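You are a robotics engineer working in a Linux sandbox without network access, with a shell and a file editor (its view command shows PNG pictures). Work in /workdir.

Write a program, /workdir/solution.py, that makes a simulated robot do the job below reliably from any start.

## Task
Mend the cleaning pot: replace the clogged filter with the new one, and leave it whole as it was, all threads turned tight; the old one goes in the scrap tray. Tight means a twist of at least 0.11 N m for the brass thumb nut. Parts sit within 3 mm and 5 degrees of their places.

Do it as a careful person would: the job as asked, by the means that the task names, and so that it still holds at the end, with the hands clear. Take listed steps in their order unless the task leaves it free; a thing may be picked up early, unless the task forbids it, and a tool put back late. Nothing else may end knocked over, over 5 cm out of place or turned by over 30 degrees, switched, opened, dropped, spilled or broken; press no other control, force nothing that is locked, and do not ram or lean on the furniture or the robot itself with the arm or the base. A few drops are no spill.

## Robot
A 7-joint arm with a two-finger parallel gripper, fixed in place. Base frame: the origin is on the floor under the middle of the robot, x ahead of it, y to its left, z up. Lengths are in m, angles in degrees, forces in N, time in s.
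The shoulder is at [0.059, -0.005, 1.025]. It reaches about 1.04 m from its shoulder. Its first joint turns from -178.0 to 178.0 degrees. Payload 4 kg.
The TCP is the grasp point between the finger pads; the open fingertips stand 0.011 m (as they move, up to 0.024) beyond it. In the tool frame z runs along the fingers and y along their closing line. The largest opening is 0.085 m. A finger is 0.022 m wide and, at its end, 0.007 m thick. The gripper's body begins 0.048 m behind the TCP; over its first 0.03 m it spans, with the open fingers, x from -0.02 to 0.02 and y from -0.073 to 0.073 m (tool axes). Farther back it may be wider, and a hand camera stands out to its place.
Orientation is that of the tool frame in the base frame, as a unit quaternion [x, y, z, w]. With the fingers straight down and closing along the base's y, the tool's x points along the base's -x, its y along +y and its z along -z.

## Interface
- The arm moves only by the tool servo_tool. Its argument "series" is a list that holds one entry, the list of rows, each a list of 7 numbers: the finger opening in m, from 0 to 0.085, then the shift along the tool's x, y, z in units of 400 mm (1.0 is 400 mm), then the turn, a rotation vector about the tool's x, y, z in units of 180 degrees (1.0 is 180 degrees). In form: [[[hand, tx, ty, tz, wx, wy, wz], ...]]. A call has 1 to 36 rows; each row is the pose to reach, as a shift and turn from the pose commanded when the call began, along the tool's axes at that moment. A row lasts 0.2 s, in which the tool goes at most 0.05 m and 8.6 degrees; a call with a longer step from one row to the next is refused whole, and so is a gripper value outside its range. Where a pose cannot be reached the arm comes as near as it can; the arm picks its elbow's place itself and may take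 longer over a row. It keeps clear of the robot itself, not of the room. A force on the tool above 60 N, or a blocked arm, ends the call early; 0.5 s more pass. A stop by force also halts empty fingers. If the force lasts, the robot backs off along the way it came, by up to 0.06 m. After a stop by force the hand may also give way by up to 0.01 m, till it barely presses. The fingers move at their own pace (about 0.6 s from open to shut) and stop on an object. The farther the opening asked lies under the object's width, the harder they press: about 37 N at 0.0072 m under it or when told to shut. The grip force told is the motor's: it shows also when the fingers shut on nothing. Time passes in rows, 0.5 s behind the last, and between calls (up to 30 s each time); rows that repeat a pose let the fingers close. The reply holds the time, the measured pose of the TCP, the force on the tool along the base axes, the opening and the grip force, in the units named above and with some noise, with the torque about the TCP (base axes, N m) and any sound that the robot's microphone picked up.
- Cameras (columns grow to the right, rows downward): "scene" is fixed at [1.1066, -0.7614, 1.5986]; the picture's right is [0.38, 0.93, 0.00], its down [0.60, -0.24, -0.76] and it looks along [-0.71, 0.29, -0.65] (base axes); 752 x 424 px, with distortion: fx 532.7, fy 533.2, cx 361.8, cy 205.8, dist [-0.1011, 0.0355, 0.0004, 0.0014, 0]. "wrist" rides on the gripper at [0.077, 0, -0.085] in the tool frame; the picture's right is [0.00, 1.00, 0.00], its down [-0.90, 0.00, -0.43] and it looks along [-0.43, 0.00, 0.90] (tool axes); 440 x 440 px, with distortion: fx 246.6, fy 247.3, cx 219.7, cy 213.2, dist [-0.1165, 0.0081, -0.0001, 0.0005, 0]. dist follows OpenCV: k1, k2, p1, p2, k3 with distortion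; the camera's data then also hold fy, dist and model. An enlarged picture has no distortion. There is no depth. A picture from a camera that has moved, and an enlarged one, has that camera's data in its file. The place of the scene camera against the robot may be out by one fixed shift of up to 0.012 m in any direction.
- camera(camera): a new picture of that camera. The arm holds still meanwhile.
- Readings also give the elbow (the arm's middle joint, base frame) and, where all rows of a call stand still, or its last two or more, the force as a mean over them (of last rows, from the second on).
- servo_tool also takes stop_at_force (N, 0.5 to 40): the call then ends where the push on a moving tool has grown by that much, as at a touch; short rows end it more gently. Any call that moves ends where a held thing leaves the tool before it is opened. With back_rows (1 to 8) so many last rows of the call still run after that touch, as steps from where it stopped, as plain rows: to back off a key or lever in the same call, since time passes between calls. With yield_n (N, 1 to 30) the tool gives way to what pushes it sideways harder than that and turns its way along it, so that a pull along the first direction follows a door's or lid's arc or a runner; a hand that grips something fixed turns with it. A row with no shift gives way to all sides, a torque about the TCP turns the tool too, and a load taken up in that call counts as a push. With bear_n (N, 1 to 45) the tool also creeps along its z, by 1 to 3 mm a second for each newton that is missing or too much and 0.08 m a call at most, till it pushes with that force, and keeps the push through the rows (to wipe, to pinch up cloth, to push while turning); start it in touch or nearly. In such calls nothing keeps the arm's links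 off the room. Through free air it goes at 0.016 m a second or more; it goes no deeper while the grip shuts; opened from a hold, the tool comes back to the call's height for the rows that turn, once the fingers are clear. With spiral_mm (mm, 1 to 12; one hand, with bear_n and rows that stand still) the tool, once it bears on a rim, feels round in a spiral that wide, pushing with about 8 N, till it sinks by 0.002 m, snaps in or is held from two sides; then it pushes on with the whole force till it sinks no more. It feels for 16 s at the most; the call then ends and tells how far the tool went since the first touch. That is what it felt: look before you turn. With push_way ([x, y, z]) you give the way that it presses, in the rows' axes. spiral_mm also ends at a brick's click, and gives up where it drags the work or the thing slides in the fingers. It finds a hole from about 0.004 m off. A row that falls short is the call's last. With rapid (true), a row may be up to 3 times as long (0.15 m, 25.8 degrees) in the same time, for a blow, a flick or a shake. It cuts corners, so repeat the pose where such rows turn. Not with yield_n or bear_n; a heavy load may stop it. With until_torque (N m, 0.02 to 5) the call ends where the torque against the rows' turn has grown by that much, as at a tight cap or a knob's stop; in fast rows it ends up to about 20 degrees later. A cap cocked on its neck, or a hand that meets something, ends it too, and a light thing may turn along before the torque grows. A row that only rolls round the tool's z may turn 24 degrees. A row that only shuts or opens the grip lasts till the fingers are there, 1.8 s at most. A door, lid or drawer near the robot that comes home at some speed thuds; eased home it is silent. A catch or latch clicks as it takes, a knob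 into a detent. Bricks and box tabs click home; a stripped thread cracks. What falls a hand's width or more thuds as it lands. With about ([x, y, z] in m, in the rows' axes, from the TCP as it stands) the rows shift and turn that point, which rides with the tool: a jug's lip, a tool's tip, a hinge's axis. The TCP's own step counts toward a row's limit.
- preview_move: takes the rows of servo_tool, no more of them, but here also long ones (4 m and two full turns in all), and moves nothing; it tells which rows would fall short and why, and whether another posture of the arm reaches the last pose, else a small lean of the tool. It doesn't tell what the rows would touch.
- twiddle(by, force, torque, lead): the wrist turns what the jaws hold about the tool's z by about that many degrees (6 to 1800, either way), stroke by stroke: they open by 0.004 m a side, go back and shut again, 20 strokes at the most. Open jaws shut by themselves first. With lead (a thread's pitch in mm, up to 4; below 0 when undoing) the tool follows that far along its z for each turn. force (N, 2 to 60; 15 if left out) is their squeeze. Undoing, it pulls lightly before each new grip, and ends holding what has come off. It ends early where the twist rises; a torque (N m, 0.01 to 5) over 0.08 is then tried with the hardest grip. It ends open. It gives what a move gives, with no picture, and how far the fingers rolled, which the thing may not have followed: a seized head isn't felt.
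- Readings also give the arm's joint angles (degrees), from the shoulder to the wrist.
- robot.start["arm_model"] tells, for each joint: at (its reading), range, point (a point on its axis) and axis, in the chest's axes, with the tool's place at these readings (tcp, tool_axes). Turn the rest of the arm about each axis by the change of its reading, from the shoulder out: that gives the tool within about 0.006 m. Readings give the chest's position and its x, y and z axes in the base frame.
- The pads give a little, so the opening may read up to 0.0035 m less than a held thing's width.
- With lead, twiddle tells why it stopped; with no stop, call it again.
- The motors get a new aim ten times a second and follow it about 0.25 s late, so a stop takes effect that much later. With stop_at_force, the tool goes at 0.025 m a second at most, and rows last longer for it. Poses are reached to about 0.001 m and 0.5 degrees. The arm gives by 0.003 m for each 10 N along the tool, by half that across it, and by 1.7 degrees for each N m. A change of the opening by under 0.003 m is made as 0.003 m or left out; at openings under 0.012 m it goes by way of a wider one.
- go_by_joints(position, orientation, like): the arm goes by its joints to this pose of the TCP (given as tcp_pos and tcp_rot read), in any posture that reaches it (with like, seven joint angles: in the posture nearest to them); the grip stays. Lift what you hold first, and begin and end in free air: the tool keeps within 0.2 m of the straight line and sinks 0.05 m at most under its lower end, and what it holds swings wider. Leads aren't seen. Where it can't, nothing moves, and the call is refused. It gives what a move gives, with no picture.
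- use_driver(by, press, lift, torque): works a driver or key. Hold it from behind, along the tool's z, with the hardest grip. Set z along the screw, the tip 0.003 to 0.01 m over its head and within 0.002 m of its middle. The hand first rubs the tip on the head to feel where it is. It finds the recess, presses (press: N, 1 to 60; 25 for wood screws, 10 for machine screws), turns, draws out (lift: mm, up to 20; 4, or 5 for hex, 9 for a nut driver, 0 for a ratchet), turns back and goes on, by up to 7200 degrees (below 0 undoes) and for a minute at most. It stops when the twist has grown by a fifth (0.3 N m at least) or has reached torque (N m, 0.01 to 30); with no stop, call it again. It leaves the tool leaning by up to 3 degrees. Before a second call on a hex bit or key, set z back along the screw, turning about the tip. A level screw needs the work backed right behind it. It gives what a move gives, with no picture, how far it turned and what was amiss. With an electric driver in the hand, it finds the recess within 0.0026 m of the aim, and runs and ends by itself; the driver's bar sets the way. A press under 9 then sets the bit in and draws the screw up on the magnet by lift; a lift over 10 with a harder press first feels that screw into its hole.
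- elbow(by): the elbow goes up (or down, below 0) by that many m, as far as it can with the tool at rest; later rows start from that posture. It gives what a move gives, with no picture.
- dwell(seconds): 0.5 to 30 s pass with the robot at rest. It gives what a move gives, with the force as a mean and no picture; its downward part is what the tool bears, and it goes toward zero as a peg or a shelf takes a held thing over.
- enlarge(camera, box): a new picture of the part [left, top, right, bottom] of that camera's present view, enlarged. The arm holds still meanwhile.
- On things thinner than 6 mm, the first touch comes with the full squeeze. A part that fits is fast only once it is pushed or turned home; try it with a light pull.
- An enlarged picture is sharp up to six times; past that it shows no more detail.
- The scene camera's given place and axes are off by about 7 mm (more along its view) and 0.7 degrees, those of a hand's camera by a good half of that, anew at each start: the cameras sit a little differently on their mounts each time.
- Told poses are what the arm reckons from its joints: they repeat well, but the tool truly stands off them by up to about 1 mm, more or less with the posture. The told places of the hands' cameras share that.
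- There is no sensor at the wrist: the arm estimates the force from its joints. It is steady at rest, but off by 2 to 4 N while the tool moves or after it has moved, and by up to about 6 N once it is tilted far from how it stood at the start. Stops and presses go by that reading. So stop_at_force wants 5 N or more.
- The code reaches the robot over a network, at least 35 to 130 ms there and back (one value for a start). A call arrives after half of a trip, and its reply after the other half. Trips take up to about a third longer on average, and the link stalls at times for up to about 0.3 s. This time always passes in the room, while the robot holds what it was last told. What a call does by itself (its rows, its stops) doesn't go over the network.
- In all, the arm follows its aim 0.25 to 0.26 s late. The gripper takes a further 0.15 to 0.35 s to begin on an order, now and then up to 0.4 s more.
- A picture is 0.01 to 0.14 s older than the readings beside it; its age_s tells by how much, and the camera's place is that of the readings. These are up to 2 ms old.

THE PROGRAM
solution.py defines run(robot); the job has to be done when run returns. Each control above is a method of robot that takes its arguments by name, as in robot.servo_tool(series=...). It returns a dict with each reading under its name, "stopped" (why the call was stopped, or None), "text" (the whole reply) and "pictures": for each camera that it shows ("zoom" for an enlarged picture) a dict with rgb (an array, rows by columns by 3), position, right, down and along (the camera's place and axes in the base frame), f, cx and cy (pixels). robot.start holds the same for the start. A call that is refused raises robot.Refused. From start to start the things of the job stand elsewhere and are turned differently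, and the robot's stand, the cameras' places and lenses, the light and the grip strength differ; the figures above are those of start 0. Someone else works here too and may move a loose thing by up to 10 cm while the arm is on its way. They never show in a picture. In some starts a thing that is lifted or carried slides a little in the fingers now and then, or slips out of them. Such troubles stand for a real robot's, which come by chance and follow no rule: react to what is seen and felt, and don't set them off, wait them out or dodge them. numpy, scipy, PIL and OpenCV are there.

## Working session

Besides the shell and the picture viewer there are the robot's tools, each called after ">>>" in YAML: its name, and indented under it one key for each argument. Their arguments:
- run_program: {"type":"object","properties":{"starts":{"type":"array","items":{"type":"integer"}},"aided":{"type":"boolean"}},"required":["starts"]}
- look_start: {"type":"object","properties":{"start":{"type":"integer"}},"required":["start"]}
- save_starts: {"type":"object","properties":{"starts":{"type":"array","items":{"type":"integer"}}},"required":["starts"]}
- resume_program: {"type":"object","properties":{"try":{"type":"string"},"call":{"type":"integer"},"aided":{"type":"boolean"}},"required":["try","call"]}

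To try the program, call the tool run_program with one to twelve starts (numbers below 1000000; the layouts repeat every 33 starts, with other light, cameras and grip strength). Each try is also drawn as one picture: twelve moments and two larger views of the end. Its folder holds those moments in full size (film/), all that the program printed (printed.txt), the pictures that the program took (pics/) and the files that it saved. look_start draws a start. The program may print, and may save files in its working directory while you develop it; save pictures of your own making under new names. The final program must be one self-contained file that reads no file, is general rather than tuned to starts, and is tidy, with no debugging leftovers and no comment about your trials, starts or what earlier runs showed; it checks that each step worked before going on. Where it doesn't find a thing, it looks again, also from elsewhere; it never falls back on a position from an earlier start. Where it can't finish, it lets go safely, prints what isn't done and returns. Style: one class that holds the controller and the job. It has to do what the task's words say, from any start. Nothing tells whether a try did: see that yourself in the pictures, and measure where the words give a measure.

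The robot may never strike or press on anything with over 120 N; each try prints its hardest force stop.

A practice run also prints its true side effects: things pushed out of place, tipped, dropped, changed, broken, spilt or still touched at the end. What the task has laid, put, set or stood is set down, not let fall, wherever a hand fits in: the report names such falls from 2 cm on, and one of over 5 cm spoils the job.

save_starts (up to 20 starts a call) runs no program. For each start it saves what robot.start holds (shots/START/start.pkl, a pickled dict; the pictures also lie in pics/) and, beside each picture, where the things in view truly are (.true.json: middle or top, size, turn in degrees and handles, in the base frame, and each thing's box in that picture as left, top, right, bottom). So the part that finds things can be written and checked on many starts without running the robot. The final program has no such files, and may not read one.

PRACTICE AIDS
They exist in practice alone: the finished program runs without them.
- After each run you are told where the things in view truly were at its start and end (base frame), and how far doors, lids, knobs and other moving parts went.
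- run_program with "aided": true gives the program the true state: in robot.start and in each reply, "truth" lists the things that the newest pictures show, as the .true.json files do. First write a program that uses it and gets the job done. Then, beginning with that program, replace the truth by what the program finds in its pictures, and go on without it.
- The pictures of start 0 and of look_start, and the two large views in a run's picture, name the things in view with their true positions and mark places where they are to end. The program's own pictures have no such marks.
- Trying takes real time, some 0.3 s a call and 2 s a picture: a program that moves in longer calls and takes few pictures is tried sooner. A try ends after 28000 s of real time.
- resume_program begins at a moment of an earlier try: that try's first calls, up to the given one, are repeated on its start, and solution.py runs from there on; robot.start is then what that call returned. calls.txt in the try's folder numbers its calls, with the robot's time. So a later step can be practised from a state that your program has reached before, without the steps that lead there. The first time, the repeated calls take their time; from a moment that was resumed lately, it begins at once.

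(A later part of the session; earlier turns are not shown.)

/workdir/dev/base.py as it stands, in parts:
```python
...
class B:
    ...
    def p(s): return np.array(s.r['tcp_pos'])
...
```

View /workdir/pics/s.png

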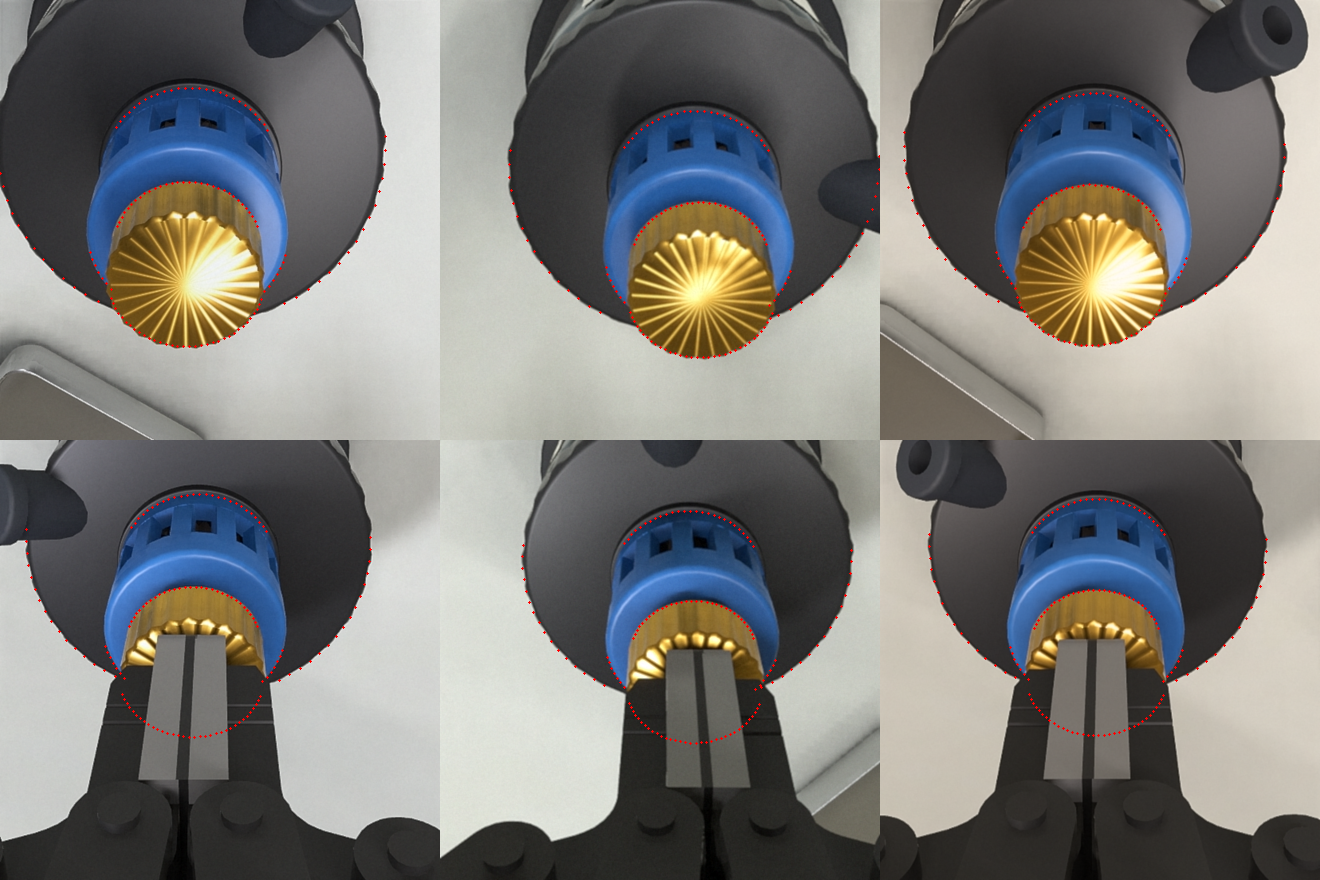

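```bash
cd /workdir/dev; cat > c0.py <<'E'
import numpy as np, cv2, pickle, json, time, sys
from scipy.spatial.transform import Rotation as Rot
TABLE=0.74; CELL=0.002
def project(pic, P):
    R = np.column_stack([pic['right'], pic['down'], pic['along']])
    d = (P - pic['position']) @ R
    z = np.maximum(d[..., 2], 1e-3); x = d[..., 0] / z; y = d[..., 1] / z
    if 'dist' in pic:
        k1, k2, p1, p2, _ = pic['dist']; r2 = np.minimum(x * x + y * y, 3.0); g = 1 + k1 * r2 + k2 * r2 * r2
        x, y = x * g + 2 * p1 * x * y + p2 * (r2 + 2 * x * x), y * g + p1 * (r2 + 2 * y * y) + 2 * p2 * x * y
    return np.stack([x * pic['f'] + pic['cx'], y * pic.get('fy', pic['f']) + pic['cy']], -1)
def grid(c, half, cell=CELL):
    t = np.arange(-half, half + 1e-6, cell)
    return np.stack(np.meshgrid(c[0] + t, c[1] + t), -1)
def plan(pic, img, G, h):
    uv = project(pic, np.dstack([G, np.full(G.shape[:2], TABLE + h)])).astype(np.float32)
    return cv2.remap(img, uv[..., 0], uv[..., 1], cv2.INTER_LINEAR, borderMode=cv2.BORDER_REPLICATE), (uv >= 0).all(-1) & (uv[..., 0] < img.shape[1]) & (uv[..., 1] < img.shape[0])
def ring(r0, r1, cell=CELL):
    n = int(r1 / cell) + 2; t = np.arange(-n, n + 1) * cell; X, Y = np.meshgrid(t, t); r = np.hypot(X, Y)
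    k = np.clip((r1 - r) / cell + 0.5, 0, 1) * (np.clip((r - r0) / cell + 0.5, 0, 1) if r0 else 1)
    return (k / k.sum()).astype(np.float32), X / (r + 1e-9), Y / (r + 1e-9)
def slope(L, cap):
    L = cv2.GaussianBlur(L, (0, 0), 1.0); gx = cv2.Sobel(L, -1, 1, 0) / 8; gy = cv2.Sobel(L, -1, 0, 1) / 8
    m = np.maximum(np.hypot(gx, gy), cap)
    return gx / m, gy / m
def light(pic):
    g = pic['rgb'].astype(np.float32).mean(2)
    return np.log(g + 10)
def conv(a, k): return cv2.filter2D(a, -1, k.astype(np.float32))
def pot(pic, G):
    L = light(pic); s = 0
    for r, h in ((0.0408, 0.0845), (0.047, 0.006)):
        M, ok = plan(pic, L, G, h); gx, gy = slope(M, 0.06); k, cx, cy = ring(r - 0.001, r + 0.001)
        s = s + conv(gx, k * cx) + conv(gy, k * cy)
        if h > 0.05: dark = conv(M, ring(0.06, 0.09)[0]) - conv(M, ring(0.024, 0.036)[0]); okk = ok
    return s * np.clip(dark / 0.5, 0, 1) * okk
def fil(pic, G):
    L = light(pic)
    M, ok = plan(pic, L, G, 0.026)
    top = conv(M, ring(0.0065, 0.010)[0]); hole = conv(M, ring(0, 0.002)[0])
    sd = np.sqrt(np.maximum(conv(M * M, ring(0.0065, 0.010)[0]) - top ** 2, 0))
    around = conv(M, ring(0.035, 0.05)[0])
    return (top - hole - 2 * sd) * np.clip(1 + (top - around + 0.15) / 0.2, 0, 1) * ok
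def tray(pic, G):
    M, ok = plan(pic, light(pic), G, 0.017); gx, gy = slope(M, 0.04)
    a, b = gx * gx - gy * gy, 2 * gx * gy
    t = np.arange(-40, 41) * CELL; X, Y = np.meshgrid(t, t); best = np.zeros(M.shape); arg = best.copy()
    for th in np.arange(0, 180, 5):
        c, s = np.cos(np.radians(th)), np.sin(np.radians(th)); u, v = X * c + Y * s, Y * c - X * s
        A = conv(a * np.float32(c * c - s * s) + b * np.float32(2 * c * s), (lambda e, l: e / e.sum() / 2 - l / l.sum() / 2)(np.exp(-((abs(u) - 0.054) / 0.002) ** 2) * (abs(v) < 0.032), np.exp(-((abs(v) - 0.039) / 0.002) ** 2) * (abs(u) < 0.047)))
        arg[A > best] = th; best = np.maximum(best, A)
    return best * ok, arg
def peaks(S, G, n=2, sep=15):
    S = S.copy(); out = []
    for _ in range(n):
        i, j = np.unravel_index(S.argmax(), S.shape); out.append((float(S[i, j]), G[i, j], (i, j))); S[max(i - sep, 0):i + sep, max(j - sep, 0):j + sep] = -9
    return out
if __name__ == '__main__':
  for i in range(33):
    s = pickle.load(open(f'../shots/{i}/start.pkl', 'rb')); pic = s['pictures']['scene']
    T = {t['name']: t for t in json.load(open(f'../shots/{i}/pics/000_scene.true.json'))['things']}
    c = pic['position'] + pic['along'] * (TABLE - pic['position'][2]) / pic['along'][2]
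    G = grid(c, 0.55); t0 = time.time(); o = f'{i:2d} '
    tr, arg = tray(pic, G)
    for S, nm in ((pot(pic, G), 'brass thumb nut'), (fil(pic, G), 'new filter'), (tr, 'scrap tray')):
        t = T.get(nm); p = peaks(S, G, sep=30 if 'tray' in nm else 15)
        e = np.linalg.norm(p[0][1] - t.get('centre', t.get('top'))[:2]) * 1000 if t else -1
        o += ' | %.2f %.2f err %3.0f' % (p[0][0], p[1][0], e)
    print(o, 'yaw', arg[p[0][2]], t and t['yaw'] % 180, '%.1fs' % (time.time() - t0))
E
python3 c0.py
```

```text
 0  | 1.04 0.86 err  20 | 1.25 0.45 err  15 | 0.78 0.54 err  15 yaw 170.0 172.0 0.7s
 1  | 1.24 0.91 err  10 | 1.07 0.24 err  12 | 0.73 0.65 err  26 yaw 5.0 2.0 0.6s
 2  | 1.40 0.84 err   6 | 0.50 0.20 err   5 | 0.91 0.89 err   8 yaw 165.0 169.0 0.6s
 3  | 1.34 0.67 err  15 | 1.06 0.44 err  14 | 0.89 0.59 err  18 yaw 5.0 6.0 0.6s
 4  | 1.20 0.67 err   3 | 1.03 0.43 err   7 | 0.95 0.82 err   3 yaw 10.0 12.0 0.6s
 5  | 1.02 0.72 err  11 | 1.05 0.11 err  13 | 0.86 0.51 err  14 yaw 0.0 0.0 0.6s
 6  | 1.23 0.64 err   3 | 0.99 0.42 err   4 | 0.89 0.55 err   6 yaw 5.0 6.0 0.6s
 7  | 1.21 0.78 err  12 | 1.09 0.84 err  12 | 0.73 0.56 err  12 yaw 160.0 161.0 0.6s
 8  | 1.13 0.72 err   7 | 1.36 0.43 err   1 | 0.90 0.55 err   1 yaw 165.0 163.0 0.6s
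 9  | 1.33 0.83 err  19 | 1.00 0.16 err  10 | 0.89 0.59 err  11 yaw 160.0 162.0 0.6s
10  | 1.23 0.69 err  23 | 0.99 0.33 err  12 | 0.94 0.65 err  17 yaw 20.0 20.0 0.6s
11  | 1.08 0.65 err   6 | 2.06 0.60 err   3 | 0.91 0.59 err   9 yaw 20.0 19.0 0.6s
12  | 1.25 0.88 err   5 | 0.72 0.11 err   9 | 0.83 0.48 err  15 yaw 0.0 178.0 0.6s
13  | 1.30 0.87 err   4 | 0.55 0.46 err   4 | 0.94 0.56 err   4 yaw 0.0 178.0 0.6s
14  | 1.19 0.70 err  10 | 2.05 0.28 err  12 | 0.76 0.55 err  11 yaw 30.0 31.0 0.6s
15  | 1.30 0.70 err  15 | 1.07 0.18 err   9 | 0.91 0.54 err   9 yaw 0.0 1.0 0.6s
16  | 1.23 0.65 err   1 | 1.08 0.26 err   3 | 0.96 0.60 err   1 yaw 175.0 175.0 0.6s
17  | 1.36 0.77 err  12 | 0.76 0.24 err   6 | 0.95 0.76 err   4 yaw 25.0 25.0 0.6s
18  | 1.25 0.69 err  12 | 0.54 0.38 err  18 | 0.82 0.65 err  22 yaw 0.0 0.0 0.6s
19  | 1.24 0.74 err  10 | 0.51 0.43 err   5 | 0.71 0.53 err   3 yaw 0.0 1.0 0.6s
20  | 1.23 0.86 err   9 | 0.95 0.42 err   6 | 0.84 0.61 err  24 yaw 0.0 177.0 0.6s
21  | 1.20 0.84 err  17 | 1.97 0.42 err  13 | 0.77 0.64 err  32 yaw 0.0 1.0 0.6s
22  | 1.27 0.79 err  13 | 1.44 0.17 err   3 | 0.86 0.68 err  26 yaw 5.0 4.0 0.6s
23  | 1.29 1.22 err   5 | 0.93 0.44 err   5 | 0.74 0.60 err  -1 yaw 0.0 None 0.6s
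24  | 1.31 0.83 err   3 | 0.92 0.68 err  11 | 0.94 0.84 err  11 yaw 170.0 167.0 0.6s
25  | 1.22 0.72 err   8 | 1.03 0.20 err   9 | 0.93 0.59 err  11 yaw 15.0 13.0 0.6s
26  | 1.24 0.80 err  11 | 0.48 0.37 err  11 | 0.83 0.59 err  15 yaw 15.0 12.0 0.6s
27  | 1.07 0.68 err  24 | 0.99 0.17 err  16 | 0.92 0.53 err  32 yaw 15.0 16.0 0.6s
28  | 1.18 0.78 err   6 | 1.28 0.10 err   9 | 0.84 0.56 err  13 yaw 175.0 177.0 0.6s
29  | 1.21 0.71 err   8 | 0.97 0.27 err   4 | 0.94 0.58 err   4 yaw 10.0 12.0 0.6s
30  | 1.35 0.78 err   2 | 1.06 0.48 err   2 | 0.89 0.55 err   6 yaw 165.0 166.0 0.6s
31  | 1.27 0.84 err   7 | 1.22 0.35 err   8 | 0.87 0.66 err   8 yaw 5.0 7.0 0.6s
32  | 1.15 0.70 err  12 | 0.81 0.26 err   9 | 0.92 0.56 err  10 yaw 5.0 8.0 0.6s
```

```bash
cd /workdir && ls -la . dev runs | head -100 && cat dev/base.py
```

```text
.:
total 44
drwxr-xr-x  7 agent agent  4096 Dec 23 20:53 .
drwxr-xr-x 22 root  root   4096 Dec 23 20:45 ..
drwxr-xr-x  2 agent agent  4096 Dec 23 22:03 dev
drwxr-xr-x  2 agent agent  4096 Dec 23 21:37 pics
drwxr-xr-x 20 agent agent  4096 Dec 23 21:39 runs
drwxr-xr-x 35 agent agent  4096 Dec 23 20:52 shots
-rw-r--r--  1 agent agent 11270 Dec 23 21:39 solution.py
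drwxr-xr-x  3 agent agent  4096 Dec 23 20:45 start0
-rw-r--r--  1 agent agent   934 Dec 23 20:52 summ.py

dev:
total 72
drwxr-xr-x 2 agent agent 4096 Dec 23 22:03 .
drwxr-xr-x 7 agent agent 4096 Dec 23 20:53 ..
-rw-r--r-- 1 agent agent 5463 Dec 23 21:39 base.py
-rw-r--r-- 1 agent agent 4263 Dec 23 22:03 c0.py
-rw-r--r-- 1 agent agent 1473 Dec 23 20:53 e1.py
-rw-r--r-- 1 agent agent  770 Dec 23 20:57 e2.py
-rw-r--r-- 1 agent agent  192 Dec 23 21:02 e3.py
-rw-r--r-- 1 agent agent 2104 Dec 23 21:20 e4.py
-rw-r--r-- 1 agent agent  394 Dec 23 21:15 e5.py
-rw-r--r-- 1 agent agent 1222 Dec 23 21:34 e6.py
-rw-r--r-- 1 agent agent 5807 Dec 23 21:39 e7.py
-rw-r--r-- 1 agent agent 3564 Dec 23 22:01 geo.py
-rw-r--r-- 1 agent agent  687 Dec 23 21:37 lsheet.py
-rw-r--r-- 1 agent agent  495 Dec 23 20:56 sheet.py
-rw-r--r-- 1 agent agent 1257 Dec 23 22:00 v0.py

runs:
total 80
drwxr-xr-x 20 agent agent 4096 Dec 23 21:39 .
drwxr-xr-x  7 agent agent 4096 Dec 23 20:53 ..
drwxr-xr-x  3 agent agent 4096 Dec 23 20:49 002_start1
drwxr-xr-x  4 agent agent 4096 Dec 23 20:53 004_start0
drwxr-xr-x  4 agent agent 4096 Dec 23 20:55 005_start0
drwxr-xr-x  4 agent agent 4096 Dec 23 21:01 006_start0
drwxr-xr-x  4 agent agent 4096 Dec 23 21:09 007_start0
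drwxr-xr-x  3 agent agent 4096 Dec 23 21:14 008_start0
drwxr-xr-x  4 agent agent 4096 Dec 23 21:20 009_start0
drwxr-xr-x  4 agent agent 4096 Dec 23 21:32 010_start0
drwxr-xr-x  4 agent agent 4096 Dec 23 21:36 011_start1
drwxr-xr-x  4 agent agent 4096 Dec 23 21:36 011_start14
drwxr-xr-x  4 agent agent 4096 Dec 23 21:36 011_start2
drwxr-xr-x  4 agent agent 4096 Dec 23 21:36 011_start21
drwxr-xr-x  4 agent agent 4096 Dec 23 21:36 011_start28
drwxr-xr-x  4 agent agent 4096 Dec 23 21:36 011_start9
drwxr-xr-x  4 agent agent 4096 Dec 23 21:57 012_start1
drwxr-xr-x  4 agent agent 4096 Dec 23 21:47 012_start14
drwxr-xr-x  4 agent agent 4096 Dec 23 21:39 012_start21
drwxr-xr-x  4 agent agent 4096 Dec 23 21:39 012_start9
import numpy as np, cv2, pickle, time
from scipy.spatial.transform import Rotation as Rot
UP = np.array([0, 0, 1.0])

def frame(yaw, lean=(0, 0)):
    """Tool axes: fingers down, turned by yaw, tips leaning toward the horizontal vector lean (degrees)."""
    tilt = Rot.from_rotvec([lean[1], -lean[0], 0], degrees=True)
    return (tilt * Rot.from_euler('z', yaw, degrees=True)).as_matrix() @ np.diag([-1.0, 1.0, -1.0])

def wrap(a): return (a + 180) % 360 - 180

class B:
    def __init__(s, robot):
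        s.robot = robot; s.r = robot.start; s.hand = min(s.r['opening'], 0.085)
        s.sh = np.array([0.06, 0, 1.025]); s.log = []
    def note(s, r):
        if 'tcp_pos' in r: s.r = r
        return r
    @property
    def p(s): return np.array(s.r['tcp_pos'])
    @property
    def R(s): return Rot.from_quat(s.r['tcp_rot']).as_matrix()
    def heading(s, p): return np.degrees(np.arctan2(p[1] - s.sh[1], p[0] - s.sh[0]))
    def att(s):
        z = s.R[:, 2]; h = np.hypot(z[0], z[1])
        lean = z[:2] / max(h, 1e-9) * np.degrees(np.arctan2(h, -z[2]))
        M = frame(0, lean).T @ s.R
        yaw = -np.degrees(np.arctan2(M[1, 0], M[0, 0]))
        guess = s.r['joint angles'][6] + s.heading(s.p) + 180
        return guess + wrap(yaw - guess), lean
    def reach(s, p, lean):
        out = (p - s.sh)[:2]; out = out / np.linalg.norm(out); lean = np.array(lean, float)
        for k in range(280):
            l = lean + out * k * 0.25
            if np.linalg.norm(p - 0.3095 * frame(0, l)[:, 2] - s.sh) <= 0.729: break
        return l
    def show(s, tag):
        r = s.r; y, l = s.att()
        print('==', tag, 't', r['clock'], 'p', r['tcp_pos'], 'yaw %.1f' % y, 'lean', l.round(2), 'F', r.get('mean force', r['force']), 'T', r['ft_torque'], 'o', r['opening'], r['grip_force'], 'q4,7', r['joint angles'][3], r['joint angles'][6],
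              ' | '.join(l for l in r['text'].split('\n') if not l.startswith(('chest', 'elbow', 'joint', 'clock', 'tcp', 'force', 'mean f', 'ft_', 'opening', 'grip_f'))))
    def move(s, p, yaw=None, lean=(0, 0), hand=None, step=0.04, hold=0, turn=8.0, **kw):
        if hand is not None: s.hand = hand
        p = np.array(p, float); p0 = s.p; y0, l0 = s.att(); yaw = y0 if yaw is None else yaw
        l1 = s.reach(p, lean)
        n = max(1, int(np.ceil(max(np.linalg.norm(p - p0) / step, (abs(yaw - y0) + np.linalg.norm(l1 - l0)) / turn))))
        poses = []
        for k in np.arange(1, n + 1) / n:
            q = p0 + (p - p0) * k
            poses.append((q, frame(y0 + (yaw - y0) * k, s.reach(q, l0 + (l1 - l0) * k))))
        poses += [poses[-1]] * hold
        P, R = s.p, s.R
        while poses:
            rows = []
            for q, M in poses[:36]:
                w = Rot.from_matrix(R.T @ M).as_rotvec(degrees=True)
                if np.linalg.norm(w) > 165: break
                rows.append([s.hand, *(R.T @ (q - P) / 0.4), *(w / 180)])
            s.note(s.robot.servo_tool(series=[[[float(x) for x in r] for r in rows]], **kw))
            if s.r['stopped'] or 'out of reach' in s.r['text']: break
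            P, R = poses[len(rows) - 1]; poses = poses[len(rows):]
        return s.r
    def grip(s, w, n=1):
        s.hand = w
        return s.note(s.robot.servo_tool(series=[[[w, 0, 0, 0, 0, 0, 0]] * n]))
    def proj(s, pic, P):
        d = np.array(P) - pic['position']
        x, y, z = d @ pic['right'], d @ pic['down'], d @ pic['along']
        x /= z; y /= z; r2 = x*x+y*y; k = pic.get('dist', [0]*5)
        g = 1 + k[0]*r2 + k[1]*r2*r2
        return np.array([pic['cx'] + pic['f']*x*g, pic['cy'] + pic.get('fy', pic['f'])*y*g])
    def keep(s, tag, r):
        s.log.append(dict(tag=tag, pic=list(r['pictures'].values())[0], truth=r.get('truth'), r={k: v for k, v in s.r.items() if k != 'pictures'}))
        pickle.dump(s.log, open('log.pkl', 'wb'))
        return r
    def cam(s, tag, cam='wrist'): return s.keep(tag, s.robot.camera(camera=cam))
    def zoom(s, tag, P, half, cam='wrist'):
        if cam == 'wrist':
            R = s.R
            pic = dict(f=246.6, fy=247.3, cx=219.7, cy=213.2, dist=[-0.1165, 0.0081], position=s.p + R @ [0.077, 0, -0.085], right=R @ [0, 1, 0], down=R @ [-0.9031, 0, -0.4294], along=R @ [-0.4294, 0, 0.9031]); W = H = 440
        else: pic = s.robot.start['pictures'].get('scene') or s.robot.camera(camera='scene')['pictures']['scene']; W, H = 752, 424
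        u, v = s.proj(pic, P); h = half * pic['f'] / np.linalg.norm(np.array(P) - pic['position'])
        box = [int(np.clip(u-h, 0, W-20)), int(np.clip(v-h, 0, H-20)), int(np.clip(u+h, 20, W)), int(np.clip(v+h, 20, H))]
        return s.keep(tag, s.robot.enlarge(camera=cam, box=box))
    def things(s, r, names=('nut', 'guard', 'filter', 'pot')):
        for t in r.get('truth', []):
            if any(t['name'].endswith(n) for n in names): print('     ', t['name'], t.get('centre'), t.get('yaw'), t.get('tilt'))
        return {t['name']: t for t in r.get('truth', [])}
    def fine(s, p, yaw, lean=(0, 0), tol=0.00035):
        for i in range(5):
            e = np.array(p) - s.p
            if np.hypot(*e[:2]) < tol and abs(e[2]) < 0.001: break
            s.move(s.p + e * (1 if np.linalg.norm(e) > 0.002 else 0.6), yaw, lean, hold=1)
    def roll(s, by, dz=0, **kw):
        n = int(np.ceil(abs(by) / 20))
        rows = [[s.hand, 0, 0, dz * k / n / 0.4, 0, 0, by * k / n / 180] for k in range(1, n + 1)]
        return s.note(s.robot.servo_tool(series=[rows], **kw))
```

```bash
cd /workdir && cat dev/e7.py && cat dev/c0.py
```

```text
def run(robot):
    import sys; o = sys.stdout; sys.stdout = open('log.txt', 'w', buffering=1)
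    try: job(robot)
    finally: sys.stdout = o
def job(robot):
    b = B(robot)
    T = {t['name']: t for t in robot.start['truth']}
    ax = np.array(T['brass thumb nut']['centre'][:2]); fil = np.array(T['new filter']['centre'][:2]); tray = np.array(T['scrap tray']['top'][:2])
    y = b.heading(ax) + 180
    spout = T['cleaning pot']['yaw'] + 180
    yg = y + (spout - y + 90) % 180 - 90
    def spot(taken):
        best = None
        for r in np.arange(0.42, 0.67, 0.02):
            for a in np.arange(-95, -40, 3):
                q = b.sh[:2] + r * np.array([np.cos(np.radians(a)), np.sin(np.radians(a))])
                if q[1] > -0.38 or np.linalg.norm(q - ax) < 0.15 or np.linalg.norm(q - tray) < 0.13 or min(np.linalg.norm(q - t) for t in taken) < 0.08: continue
                c = np.linalg.norm(q - ax)
                if best is None or c < best[0]: best = (c, q)
        return best[1]
    s1 = spot([fil]); s2 = spot([fil, s1]); s3 = spot([fil, s1, s2])
    H = 0.935
    def put(q, z, tag, opening, lean=(0,0), yy=None):
        yy = b.heading(q) + 180 if yy is None else yy
        b.move([*q, H], yy, lean); b.move([*q, z + 0.012], yy, lean)
        b.zoom(tag + '_low', b.p - [0, 0, 0.015], 0.035)
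        b.move([*q, z - 0.01], yy, lean, step=0.002, stop_at_force=6); b.show(tag + ' touch')
        b.grip(opening, 2); b.move([*q, z + 0.05], yy, lean); b.things(b.zoom(tag + '_table', [*q, 0.755], 0.035), (tag,)); b.move([*q, H], yy, lean)
    b.move([*ax, H], y - 150, hand=0.045); b.move([*ax, 0.8845], y - 150, step=0.02); b.fine([*ax, 0.8845], y - 150); b.show('start')
    for k in range(5):
        b.grip(0.0); b.show('gr')
        b.roll(-300, -300 / 360 * 0.001); b.show('un')
        b.grip(0.036)
        b.roll(300); b.fine([*ax, 0.8845 + (k + 1) * 0.00083], y - 150); b.show('back')
    b.things(b.zoom('part', [*ax, 0.87], 0.035))
    for i in range(3):
        b.note(robot.twiddle(by=-1800, lead=-1.0, force=15)); b.show('tw')
        if b.r['stopped']: break
    b.grip(0.0, 2); b.show('held')
    b.move(b.p + [0, 0, 0.03], step=0.01); b.show('lift'); b.things(b.zoom('nut_held', b.p - [0, 0, 0.03], 0.04))
    put(s1, 0.7665, 'nut', 0.045)
    b.move([*ax, H], yg, hand=0.055); b.move([*ax, 0.90], yg); b.zoom('guard_on', [*ax, 0.85], 0.04)
    b.move([*ax, 0.861], yg, step=0.01); b.fine([*ax, 0.861], yg); b.grip(0.0); b.show('guard'); b.zoom('guard_grip', [*ax, 0.85], 0.04)
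    b.move([*ax, 0.915], yg, step=0.01); b.show('guard up'); b.things(b.zoom('guard_held', b.p - [0, 0, 0.03], 0.05))
    put(s2, 0.773, 'guard', 0.055)
    b.move([*ax, H], yg, hand=0.045); b.move([*ax, 0.90], yg); b.zoom('old_on', [*ax, 0.85], 0.04)
    b.move([*ax, 0.860], yg, step=0.01); b.fine([*ax, 0.860], yg); b.grip(0.0); b.show('old'); b.zoom('old_grip', [*ax, 0.85], 0.04)
    b.move([*ax, 0.915], yg, step=0.01); b.show('old up'); b.things(b.zoom('old_held', b.p - [0, 0, 0.03], 0.05))
    put(tray, 0.776, 'filter', 0.04)
    b.move([*ax, H], yg, hand=0.045); b.move([*ax, 0.90], yg); b.zoom('stud', [*ax, 0.85], 0.04); b.zoom('stud_scene', [*ax, 0.83], 0.05, 'scene')
    b.move([*ax, H], yg)
    yf = b.heading(fil) + 180
    lean = b.reach(np.array([*fil, 0.79]), (0, 0))
    b.move([*fil, H], yf); b.move([*fil, 0.82], yf, lean)
    f = b.things(b.zoom('new_table', [*fil, 0.76], 0.04), ('filter',))['new filter']['centre']; fil = np.array(f[:2])
    g = np.array([*fil, 0.757]) - 0.015 * frame(0, lean)[:, 2]
    b.move(g - 0.035 * frame(0, lean)[:, 2], yf, lean); b.move(g, yf, lean, step=0.01); b.fine(g, yf, lean); b.grip(0.0); b.show('new')
    b.move([*g[:2], 0.80], yf, lean, step=0.01); b.move([*g[:2], H], yf, lean)
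    if np.linalg.norm(lean) > 0.1:
        l3 = (s3 - b.sh[:2]) / np.linalg.norm(s3 - b.sh[:2]) * np.linalg.norm(lean)
        put(s3, g[2], 'filter', 0.045, l3)
        fil = np.array(b.things(b.cam('x'), ('filter',))['new filter']['centre'][:2]); yf = b.heading(fil) + 180
        b.move([*fil, 0.82], yf); b.move([*fil, 0.772], yf, step=0.01); b.fine([*fil, 0.772], yf); b.grip(0.0); b.show('new2'); b.move([*fil, H], yf)
    def mount(tag, z0, z1, opening):
        b.move([*ax, H], yg); b.move([*ax, z0 + 0.018], yg); b.things(b.zoom(tag + '_over', b.p - [0, 0, 0.03], 0.05), (tag,))
        b.move([*ax, z0 + 0.003], yg, step=0.01); b.fine([*ax, z0 + 0.003], yg); b.show(tag + ' above')
        b.move([*ax, z1 - 0.005], yg, step=0.002, stop_at_force=6); b.show(tag + ' down')
        b.things(b.zoom(tag + '_down', b.p - [0, 0, 0.02], 0.04), (tag, 'pot'))
        if b.p[2] > z1 + 0.003:
            b.note(robot.servo_tool(series=[[[b.hand, 0, 0, 0, 0, 0, 0]] * 5], bear_n=8, spiral_mm=4)); b.show('spiral')
            b.things(b.zoom(tag + '_spiral', b.p - [0, 0, 0.02], 0.04), (tag, 'pot'))
            if b.p[2] > z1 + 0.003: b.move([*b.p[:2], z1 - 0.005], yg, step=0.002, stop_at_force=6); b.show(tag + ' down')
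        if opening:
            b.grip(opening, 2); b.move([*ax, 0.90], yg); b.things(b.zoom(tag + '_on', [*ax, 0.85], 0.04), (tag, 'pot')); b.move([*ax, H], yg)
    def take(q, z, opening):
        yy = b.heading(q) + 180
        b.move([*q, H], yy, hand=opening); b.move([*q, z + 0.04], yy); b.move([*q, z], yy, step=0.01); b.fine([*q, z], yy); b.grip(0.0); b.show('take'); b.move([*q, H], yy)
    mount('filter', 0.899, 0.860, 0.04)
    take(s2, 0.773, 0.055); mount('guard', 0.872, 0.861, 0.055)
    take(s1, 0.7665, 0.045); mount('nut', 0.8935, 0.8905, None)
    for i in range(5):
        b.note(robot.twiddle(by=720, lead=1.0, force=15, torque=0.2)); b.show('tw')
        b.things(b.zoom('screw', [*ax, 0.865], 0.035), ('nut', 'pot'))
        if b.r['stopped']: break
    b.move([*ax, H]); b.things(b.cam('end'))
import numpy as np, cv2, pickle, json, time, sys
from scipy.spatial.transform import Rotation as Rot
TABLE=0.74; CELL=0.002
def project(pic, P):
    R = np.column_stack([pic['right'], pic['down'], pic['along']])
    d = (P - pic['position']) @ R
    z = np.maximum(d[..., 2], 1e-3); x = d[..., 0] / z; y = d[..., 1] / z
    if 'dist' in pic:
        k1, k2, p1, p2, _ = pic['dist']; r2 = np.minimum(x * x + y * y, 3.0); g = 1 + k1 * r2 + k2 * r2 * r2
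        x, y = x * g + 2 * p1 * x * y + p2 * (r2 + 2 * x * x), y * g + p1 * (r2 + 2 * y * y) + 2 * p2 * x * y
    return np.stack([x * pic['f'] + pic['cx'], y * pic.get('fy', pic['f']) + pic['cy']], -1)
def grid(c, half, cell=CELL):
    t = np.arange(-half, half + 1e-6, cell)
    return np.stack(np.meshgrid(c[0] + t, c[1] + t), -1)
def plan(pic, img, G, h):
    uv = project(pic, np.dstack([G, np.full(G.shape[:2], TABLE + h)])).astype(np.float32)
    return cv2.remap(img, uv[..., 0], uv[..., 1], cv2.INTER_LINEAR, borderMode=cv2.BORDER_REPLICATE), (uv >= 0).all(-1) & (uv[..., 0] < img.shape[1]) & (uv[..., 1] < img.shape[0])
def ring(r0, r1, cell=CELL):
    n = int(r1 / cell) + 2; t = np.arange(-n, n + 1) * cell; X, Y = np.meshgrid(t, t); r = np.hypot(X, Y)
    k = np.clip((r1 - r) / cell + 0.5, 0, 1) * (np.clip((r - r0) / cell + 0.5, 0, 1) if r0 else 1)
    return (k / k.sum()).astype(np.float32), X / (r + 1e-9), Y / (r + 1e-9)
def slope(L, cap):
    L = cv2.GaussianBlur(L, (0, 0), 1.0); gx = cv2.Sobel(L, -1, 1, 0) / 8; gy = cv2.Sobel(L, -1, 0, 1) / 8
    m = np.maximum(np.hypot(gx, gy), cap)
    return gx / m, gy / m
def light(pic):
    g = pic['rgb'].astype(np.float32).mean(2)
    return np.log(g + 10)
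def conv(a, k): return cv2.filter2D(a, -1, k.astype(np.float32))
def pot(pic, G):
    L = light(pic); s = 0
    for r, h in ((0.0408, 0.0845), (0.047, 0.006)):
        M, ok = plan(pic, L, G, h); gx, gy = slope(M, 0.06); k, cx, cy = ring(r - 0.001, r + 0.001)
        s = s + conv(gx, k * cx) + conv(gy, k * cy)
        if h > 0.05: dark = conv(M, ring(0.06, 0.09)[0]) - conv(M, ring(0.024, 0.036)[0]); okk = ok
    return s * np.clip(dark / 0.5, 0, 1) * okk
def fil(pic, G):
    L = light(pic)
    M, ok = plan(pic, L, G, 0.026)
    top = conv(M, ring(0.0065, 0.010)[0]); hole = conv(M, ring(0, 0.002)[0])
    sd = np.sqrt(np.maximum(conv(M * M, ring(0.0065, 0.010)[0]) - top ** 2, 0))
    around = conv(M, ring(0.035, 0.05)[0])
    return (top - hole - 2 * sd) * np.clip(1 + (top - around + 0.15) / 0.2, 0, 1) * ok
def tray(pic, G):
    M, ok = plan(pic, light(pic), G, 0.017); gx, gy = slope(M, 0.04)
    a, b = gx * gx - gy * gy, 2 * gx * gy
    t = np.arange(-40, 41) * CELL; X, Y = np.meshgrid(t, t); best = np.zeros(M.shape); arg = best.copy()
    for th in np.arange(0, 180, 5):
        c, s = np.cos(np.radians(th)), np.sin(np.radians(th)); u, v = X * c + Y * s, Y * c - X * s
        A = conv(a * np.float32(c * c - s * s) + b * np.float32(2 * c * s), (lambda e, l: e / e.sum() / 2 - l / l.sum() / 2)(np.exp(-((abs(u) - 0.054) / 0.002) ** 2) * (abs(v) < 0.032), np.exp(-((abs(v) - 0.039) / 0.002) ** 2) * (abs(u) < 0.047)))
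        arg[A > best] = th; best = np.maximum(best, A)
    return best * ok, arg
def peaks(S, G, n=2, sep=15):
    S = S.copy(); out = []
    for _ in range(n):
        i, j = np.unravel_index(S.argmax(), S.shape); out.append((float(S[i, j]), G[i, j], (i, j))); S[max(i - sep, 0):i + sep, max(j - sep, 0):j + sep] = -9
    return out
if __name__ == '__main__':
  for i in range(33):
    s = pickle.load(open(f'../shots/{i}/start.pkl', 'rb')); pic = s['pictures']['scene']
    T = {t['name']: t for t in json.load(open(f'../shots/{i}/pics/000_scene.true.json'))['things']}
    c = pic['position'] + pic['along'] * (TABLE - pic['position'][2]) / pic['along'][2]
    G = grid(c, 0.55); t0 = time.time(); o = f'{i:2d} '
    tr, arg = tray(pic, G)
    for S, nm in ((pot(pic, G), 'brass thumb nut'), (fil(pic, G), 'new filter'), (tr, 'scrap tray')):
        t = T.get(nm); p = peaks(S, G, sep=30 if 'tray' in nm else 15)
        e = np.linalg.norm(p[0][1] - t.get('centre', t.get('top'))[:2]) * 1000 if t else -1
        o += ' | %.2f %.2f err %3.0f' % (p[0][0], p[1][0], e)
    print(o, 'yaw', arg[p[0][2]], t and t['yaw'] % 180, '%.1fs' % (time.time() - t0))
```

```bash
cd /workdir && cat dev/v0.py dev/geo.py dev/lsheet.py; cat shots/0/pics/000_scene.true.json; cat start0/pics/000_wrist.json
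```

```text
import numpy as np, cv2, pickle
from scipy.spatial.transform import Rotation as Rot
from scipy.optimize import least_squares
def campose(pic, cal):
    R = np.column_stack([pic['right'], pic['down'], pic['along']])
    return pic['position'] + R @ cal[:3], R @ Rot.from_rotvec(cal[3:]).as_matrix()
def project(pic, cal, P):
    C, R = campose(pic, cal)
    d = (np.atleast_2d(P) - C) @ R
    x = d[:, :2] / d[:, 2:]
    return x * pic['f'] + [pic['cx'], pic['cy']]
def chan(rgb, kind):
    a = cv2.GaussianBlur(rgb.astype(np.float32), (0, 0), 1.0); r, g, b = a[..., 0], a[..., 1], a[..., 2]
    if kind == 'brass': return np.clip((r - b) / (r + b + 20), 0, 0.6)
    if kind == 'blue': return np.clip((b - r) / (r + b + 20), 0, 0.5)
    if kind == 'dark': return -a.mean(2) / 200
def edges(img, uv, n, L):
    t = np.arange(-L, L + 0.01, 0.5)
    q = (uv[:, None] + n[:, None] * t[None, :, None]).astype(np.float32)
    v = cv2.remap(img, q[..., 0], q[..., 1], cv2.INTER_LINEAR, borderValue=np.nan)
    g = np.nan_to_num(v[:, :-4] - v[:, 4:]); t = t[2:-2]
    k = np.clip(g.argmax(1), 1, len(t) - 2); i = np.arange(len(k))
    a, b, c = g[i, k - 1], g[i, k], g[i, k + 1]
    return t[k] + 0.25 * np.clip((a - c) / np.minimum(a - 2 * b + c, -1e-9), -2, 2), b
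from v0 import *
runs = ['011_start%d' % i for i in (1, 2, 9, 21, 28, 14)]
A = np.radians(np.arange(0, 360, 2.0))
names = ['nut_r', 'nut_low_r', 'nut_low_z', 'lid_r', 'lid_z', 'g_r', 'g_z', 'g_lowz']
g = np.array([0.0128, 0.0128, 0.863, 0.041, 0.824, 0.018, 0.857, 0.828])
data = []
for r in runs:
    L = pickle.load(open(f'/workdir/runs/{r}/log.pkl', 'rb'))
    t = [t for t in L[0]['truth'] if 'guard' in t['name']][0]
    data.append(dict(pics=[e['pic'] for e in L if e['tag'] in ('c0', 'c1', 'c2', 'touch')], x=np.r_[t['centre'][:2], np.zeros(6)], t=t['centre'][:2]))
def curves(g, ax, pic):
    d = pic['position'][:2] - ax; a0 = np.arctan2(d[1], d[0]); out = []
    for kind, r, z, lo, hi in [('brass', g[0], 0.874, 105, 255), ('brass', g[1], g[2], -70, 70), ('dark', g[3], g[4], 80, 150), ('dark', g[3], g[4], 210, 280), ('blue', g[5], g[6], 100, 130), ('blue', g[5], g[6], 230, 260), ('blue', g[5], g[7], -60, 60)]:
        a = a0 + np.radians(np.arange(lo, hi, 1.5))
        out.append((kind, np.c_[ax[0] + r * np.cos(a), ax[1] + r * np.sin(a), z + 0 * a], np.c_[np.cos(a), np.sin(a), 0 * a]))
    return out
for d in data:
    p = d['pics'][0]; m = chan(p['rgb'], 'brass') > 0.4; ys, xs = np.nonzero(m)
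    uv = project(p, np.zeros(6), [*d['x'][:2], 0.866])[0]
    d['x'][2:4] = -(np.array([(xs.min()+xs.max())/2, (ys.min()+ys.max())/2]) - uv) / p['f'] * 0.16
for L in (30, 20, 12, 8, 5, 5):
    obs = []; c = L / 5
    for d in data:
        o = []
        for j, p in enumerate(d['pics']):
            for ci, (kind, P, N) in enumerate(curves(g, d['x'][:2], p)):
                uv = project(p, d['x'][2:], P); T = project(p, d['x'][2:], P + 1e-4 * np.cross([0, 0, 1], N)) - uv
                n = np.c_[T[:, 1], -T[:, 0]]; n /= np.linalg.norm(n, axis=1)[:, None]
                n *= np.sign(np.sum(n * (project(p, d['x'][2:], P + 1e-4 * N) - uv), 1))[:, None]
                t, s = edges(chan(p['rgb'], kind), uv, n, L)
                w = (s > 0.06) * 1.0
                if j == 3 and ci in (0, 4, 5): w *= 0
                o.append((j, ci, uv + n * t[:, None], n, w))
        obs.append(o)
    def res(v, split=False):
        g = v[:8]; out = []; per = [[] for _ in range(7)]
        for k, (d, o) in enumerate(zip(data, obs)):
            x = v[8 + 8 * k:16 + 8 * k]; cs = [curves(g, x[:2], p) for p in d['pics']]
            for j, ci, q, n, w in o:
                e = np.sum((project(d['pics'][j], x[2:], cs[j][ci][1]) - q) * n, 1) * w
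                out.append(np.sign(e) * c * np.sqrt(np.log1p((e / c) ** 2) + 1e-12) * 0.15); per[ci] += list(e[w > 0])
            out.append(x[2:] / np.r_[[0.003] * 3, [0.005] * 3])
        return per if split else np.concatenate(out)
    v = least_squares(res, np.r_[g, np.concatenate([d['x'] for d in data])], x_scale=1e-3, max_nfev=8).x
    g = v[:8]
    for k, d in enumerate(data): d['x'] = v[8 + 8 * k:16 + 8 * k]
print(dict(zip(names, (g * 1000).round(2))))
print([(len(e), round(float(np.median(np.abs(e))), 2)) for e in res(v, True)])
for d in data: print((d['x'][:2] - d['t']).round(5) * 1000, (d['x'][2:5] * 1000).round(2), np.degrees(d['x'][5:]).round(2))

from PIL import Image
ims=[]
for k in (0,2,4):
    d=data[k]
    for p in d['pics'][1:4:2]:
        im=p['rgb'].copy()
        for kind,P,N in curves(g,d['x'][:2],p):
            for u in project(p,d['x'][2:],P)[::3]: cv2.circle(im,tuple(np.round(u).astype(int).tolist()),1,(255,0,0),-1)
        ims.append(cv2.resize(im,(440,440)))
Image.fromarray(np.vstack([np.hstack(ims[0::2]),np.hstack(ims[1::2])])).save('/workdir/pics/s.png')
import sys, pickle, glob
from PIL import Image, ImageDraw
out=sys.argv[1]; cols=int(sys.argv[2]); size=int(sys.argv[3]); tags=sys.argv[4].split(','); runs=sys.argv[5:]
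ims=[]
for r in runs:
    for j,e in enumerate(pickle.load(open(r+'/log.pkl','rb'))):
        if tags==['all'] or e['tag'] in tags: ims.append((r.split('/')[-1]+' %d '%j+e['tag'],e['pic']['rgb']))
rows=(len(ims)+cols-1)//cols
W=Image.new('RGB',(cols*size,rows*size))
for j,(n,a) in enumerate(ims):
    im=Image.fromarray(a); k=size/max(im.size); im=im.resize((int(im.size[0]*k),int(im.size[1]*k)),Image.LANCZOS)
    ImageDraw.Draw(im).text((3,3),n,fill='red')
    W.paste(im,((j%cols)*size,(j//cols)*size))
W.save(out)
{"time_s": 0.0, "things": [{"name": "cleaning pot", "centre": [0.335, -0.637, 0.803], "size": [0.101, 0.094, 0.127], "yaw": -129.0, "tilt": 0, "foot_top_z": [0.74, 0.867], "box": [263, 239, 309, 297]}, {"name": "new filter", "centre": [0.464, -0.644, 0.753], "size": [0.026, 0.025, 0.026], "yaw": -75.0, "tilt": 0, "foot_top_z": [0.74, 0.766], "box": [295, 315, 309, 334]}, {"name": "blue filter guard", "centre": [0.333, -0.64, 0.843], "size": [0.037, 0.037, 0.03], "yaw": -129.0, "tilt": 0, "foot_top_z": [0.828, 0.858], "box": [272, 237, 292, 258]}, {"name": "brass thumb nut", "centre": [0.333, -0.64, 0.866], "size": [0.026, 0.026, 0.016], "yaw": -129.0, "tilt": 0, "foot_top_z": [0.858, 0.874], "box": [274, 230, 287, 244]}, {"name": "scrap tray", "top": [0.171, -0.611, 0.744], "size": [0.104, 0.074], "yaw": 172.0}]}{"position": [0.3273, -0.2179, 1.1739], "right": [0.0013, 1.0, 0.003], "down": [0.904, -0.0025, 0.4276], "along": [0.4276, 0.0021, -0.904], "f": 246.6, "cx": 219.7, "cy": 213.2, "fy": 247.3, "dist": [-0.1165, 0.0081, -0.0001, 0.0005, 0], "model": "radial", "age_s": 0.038}
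```

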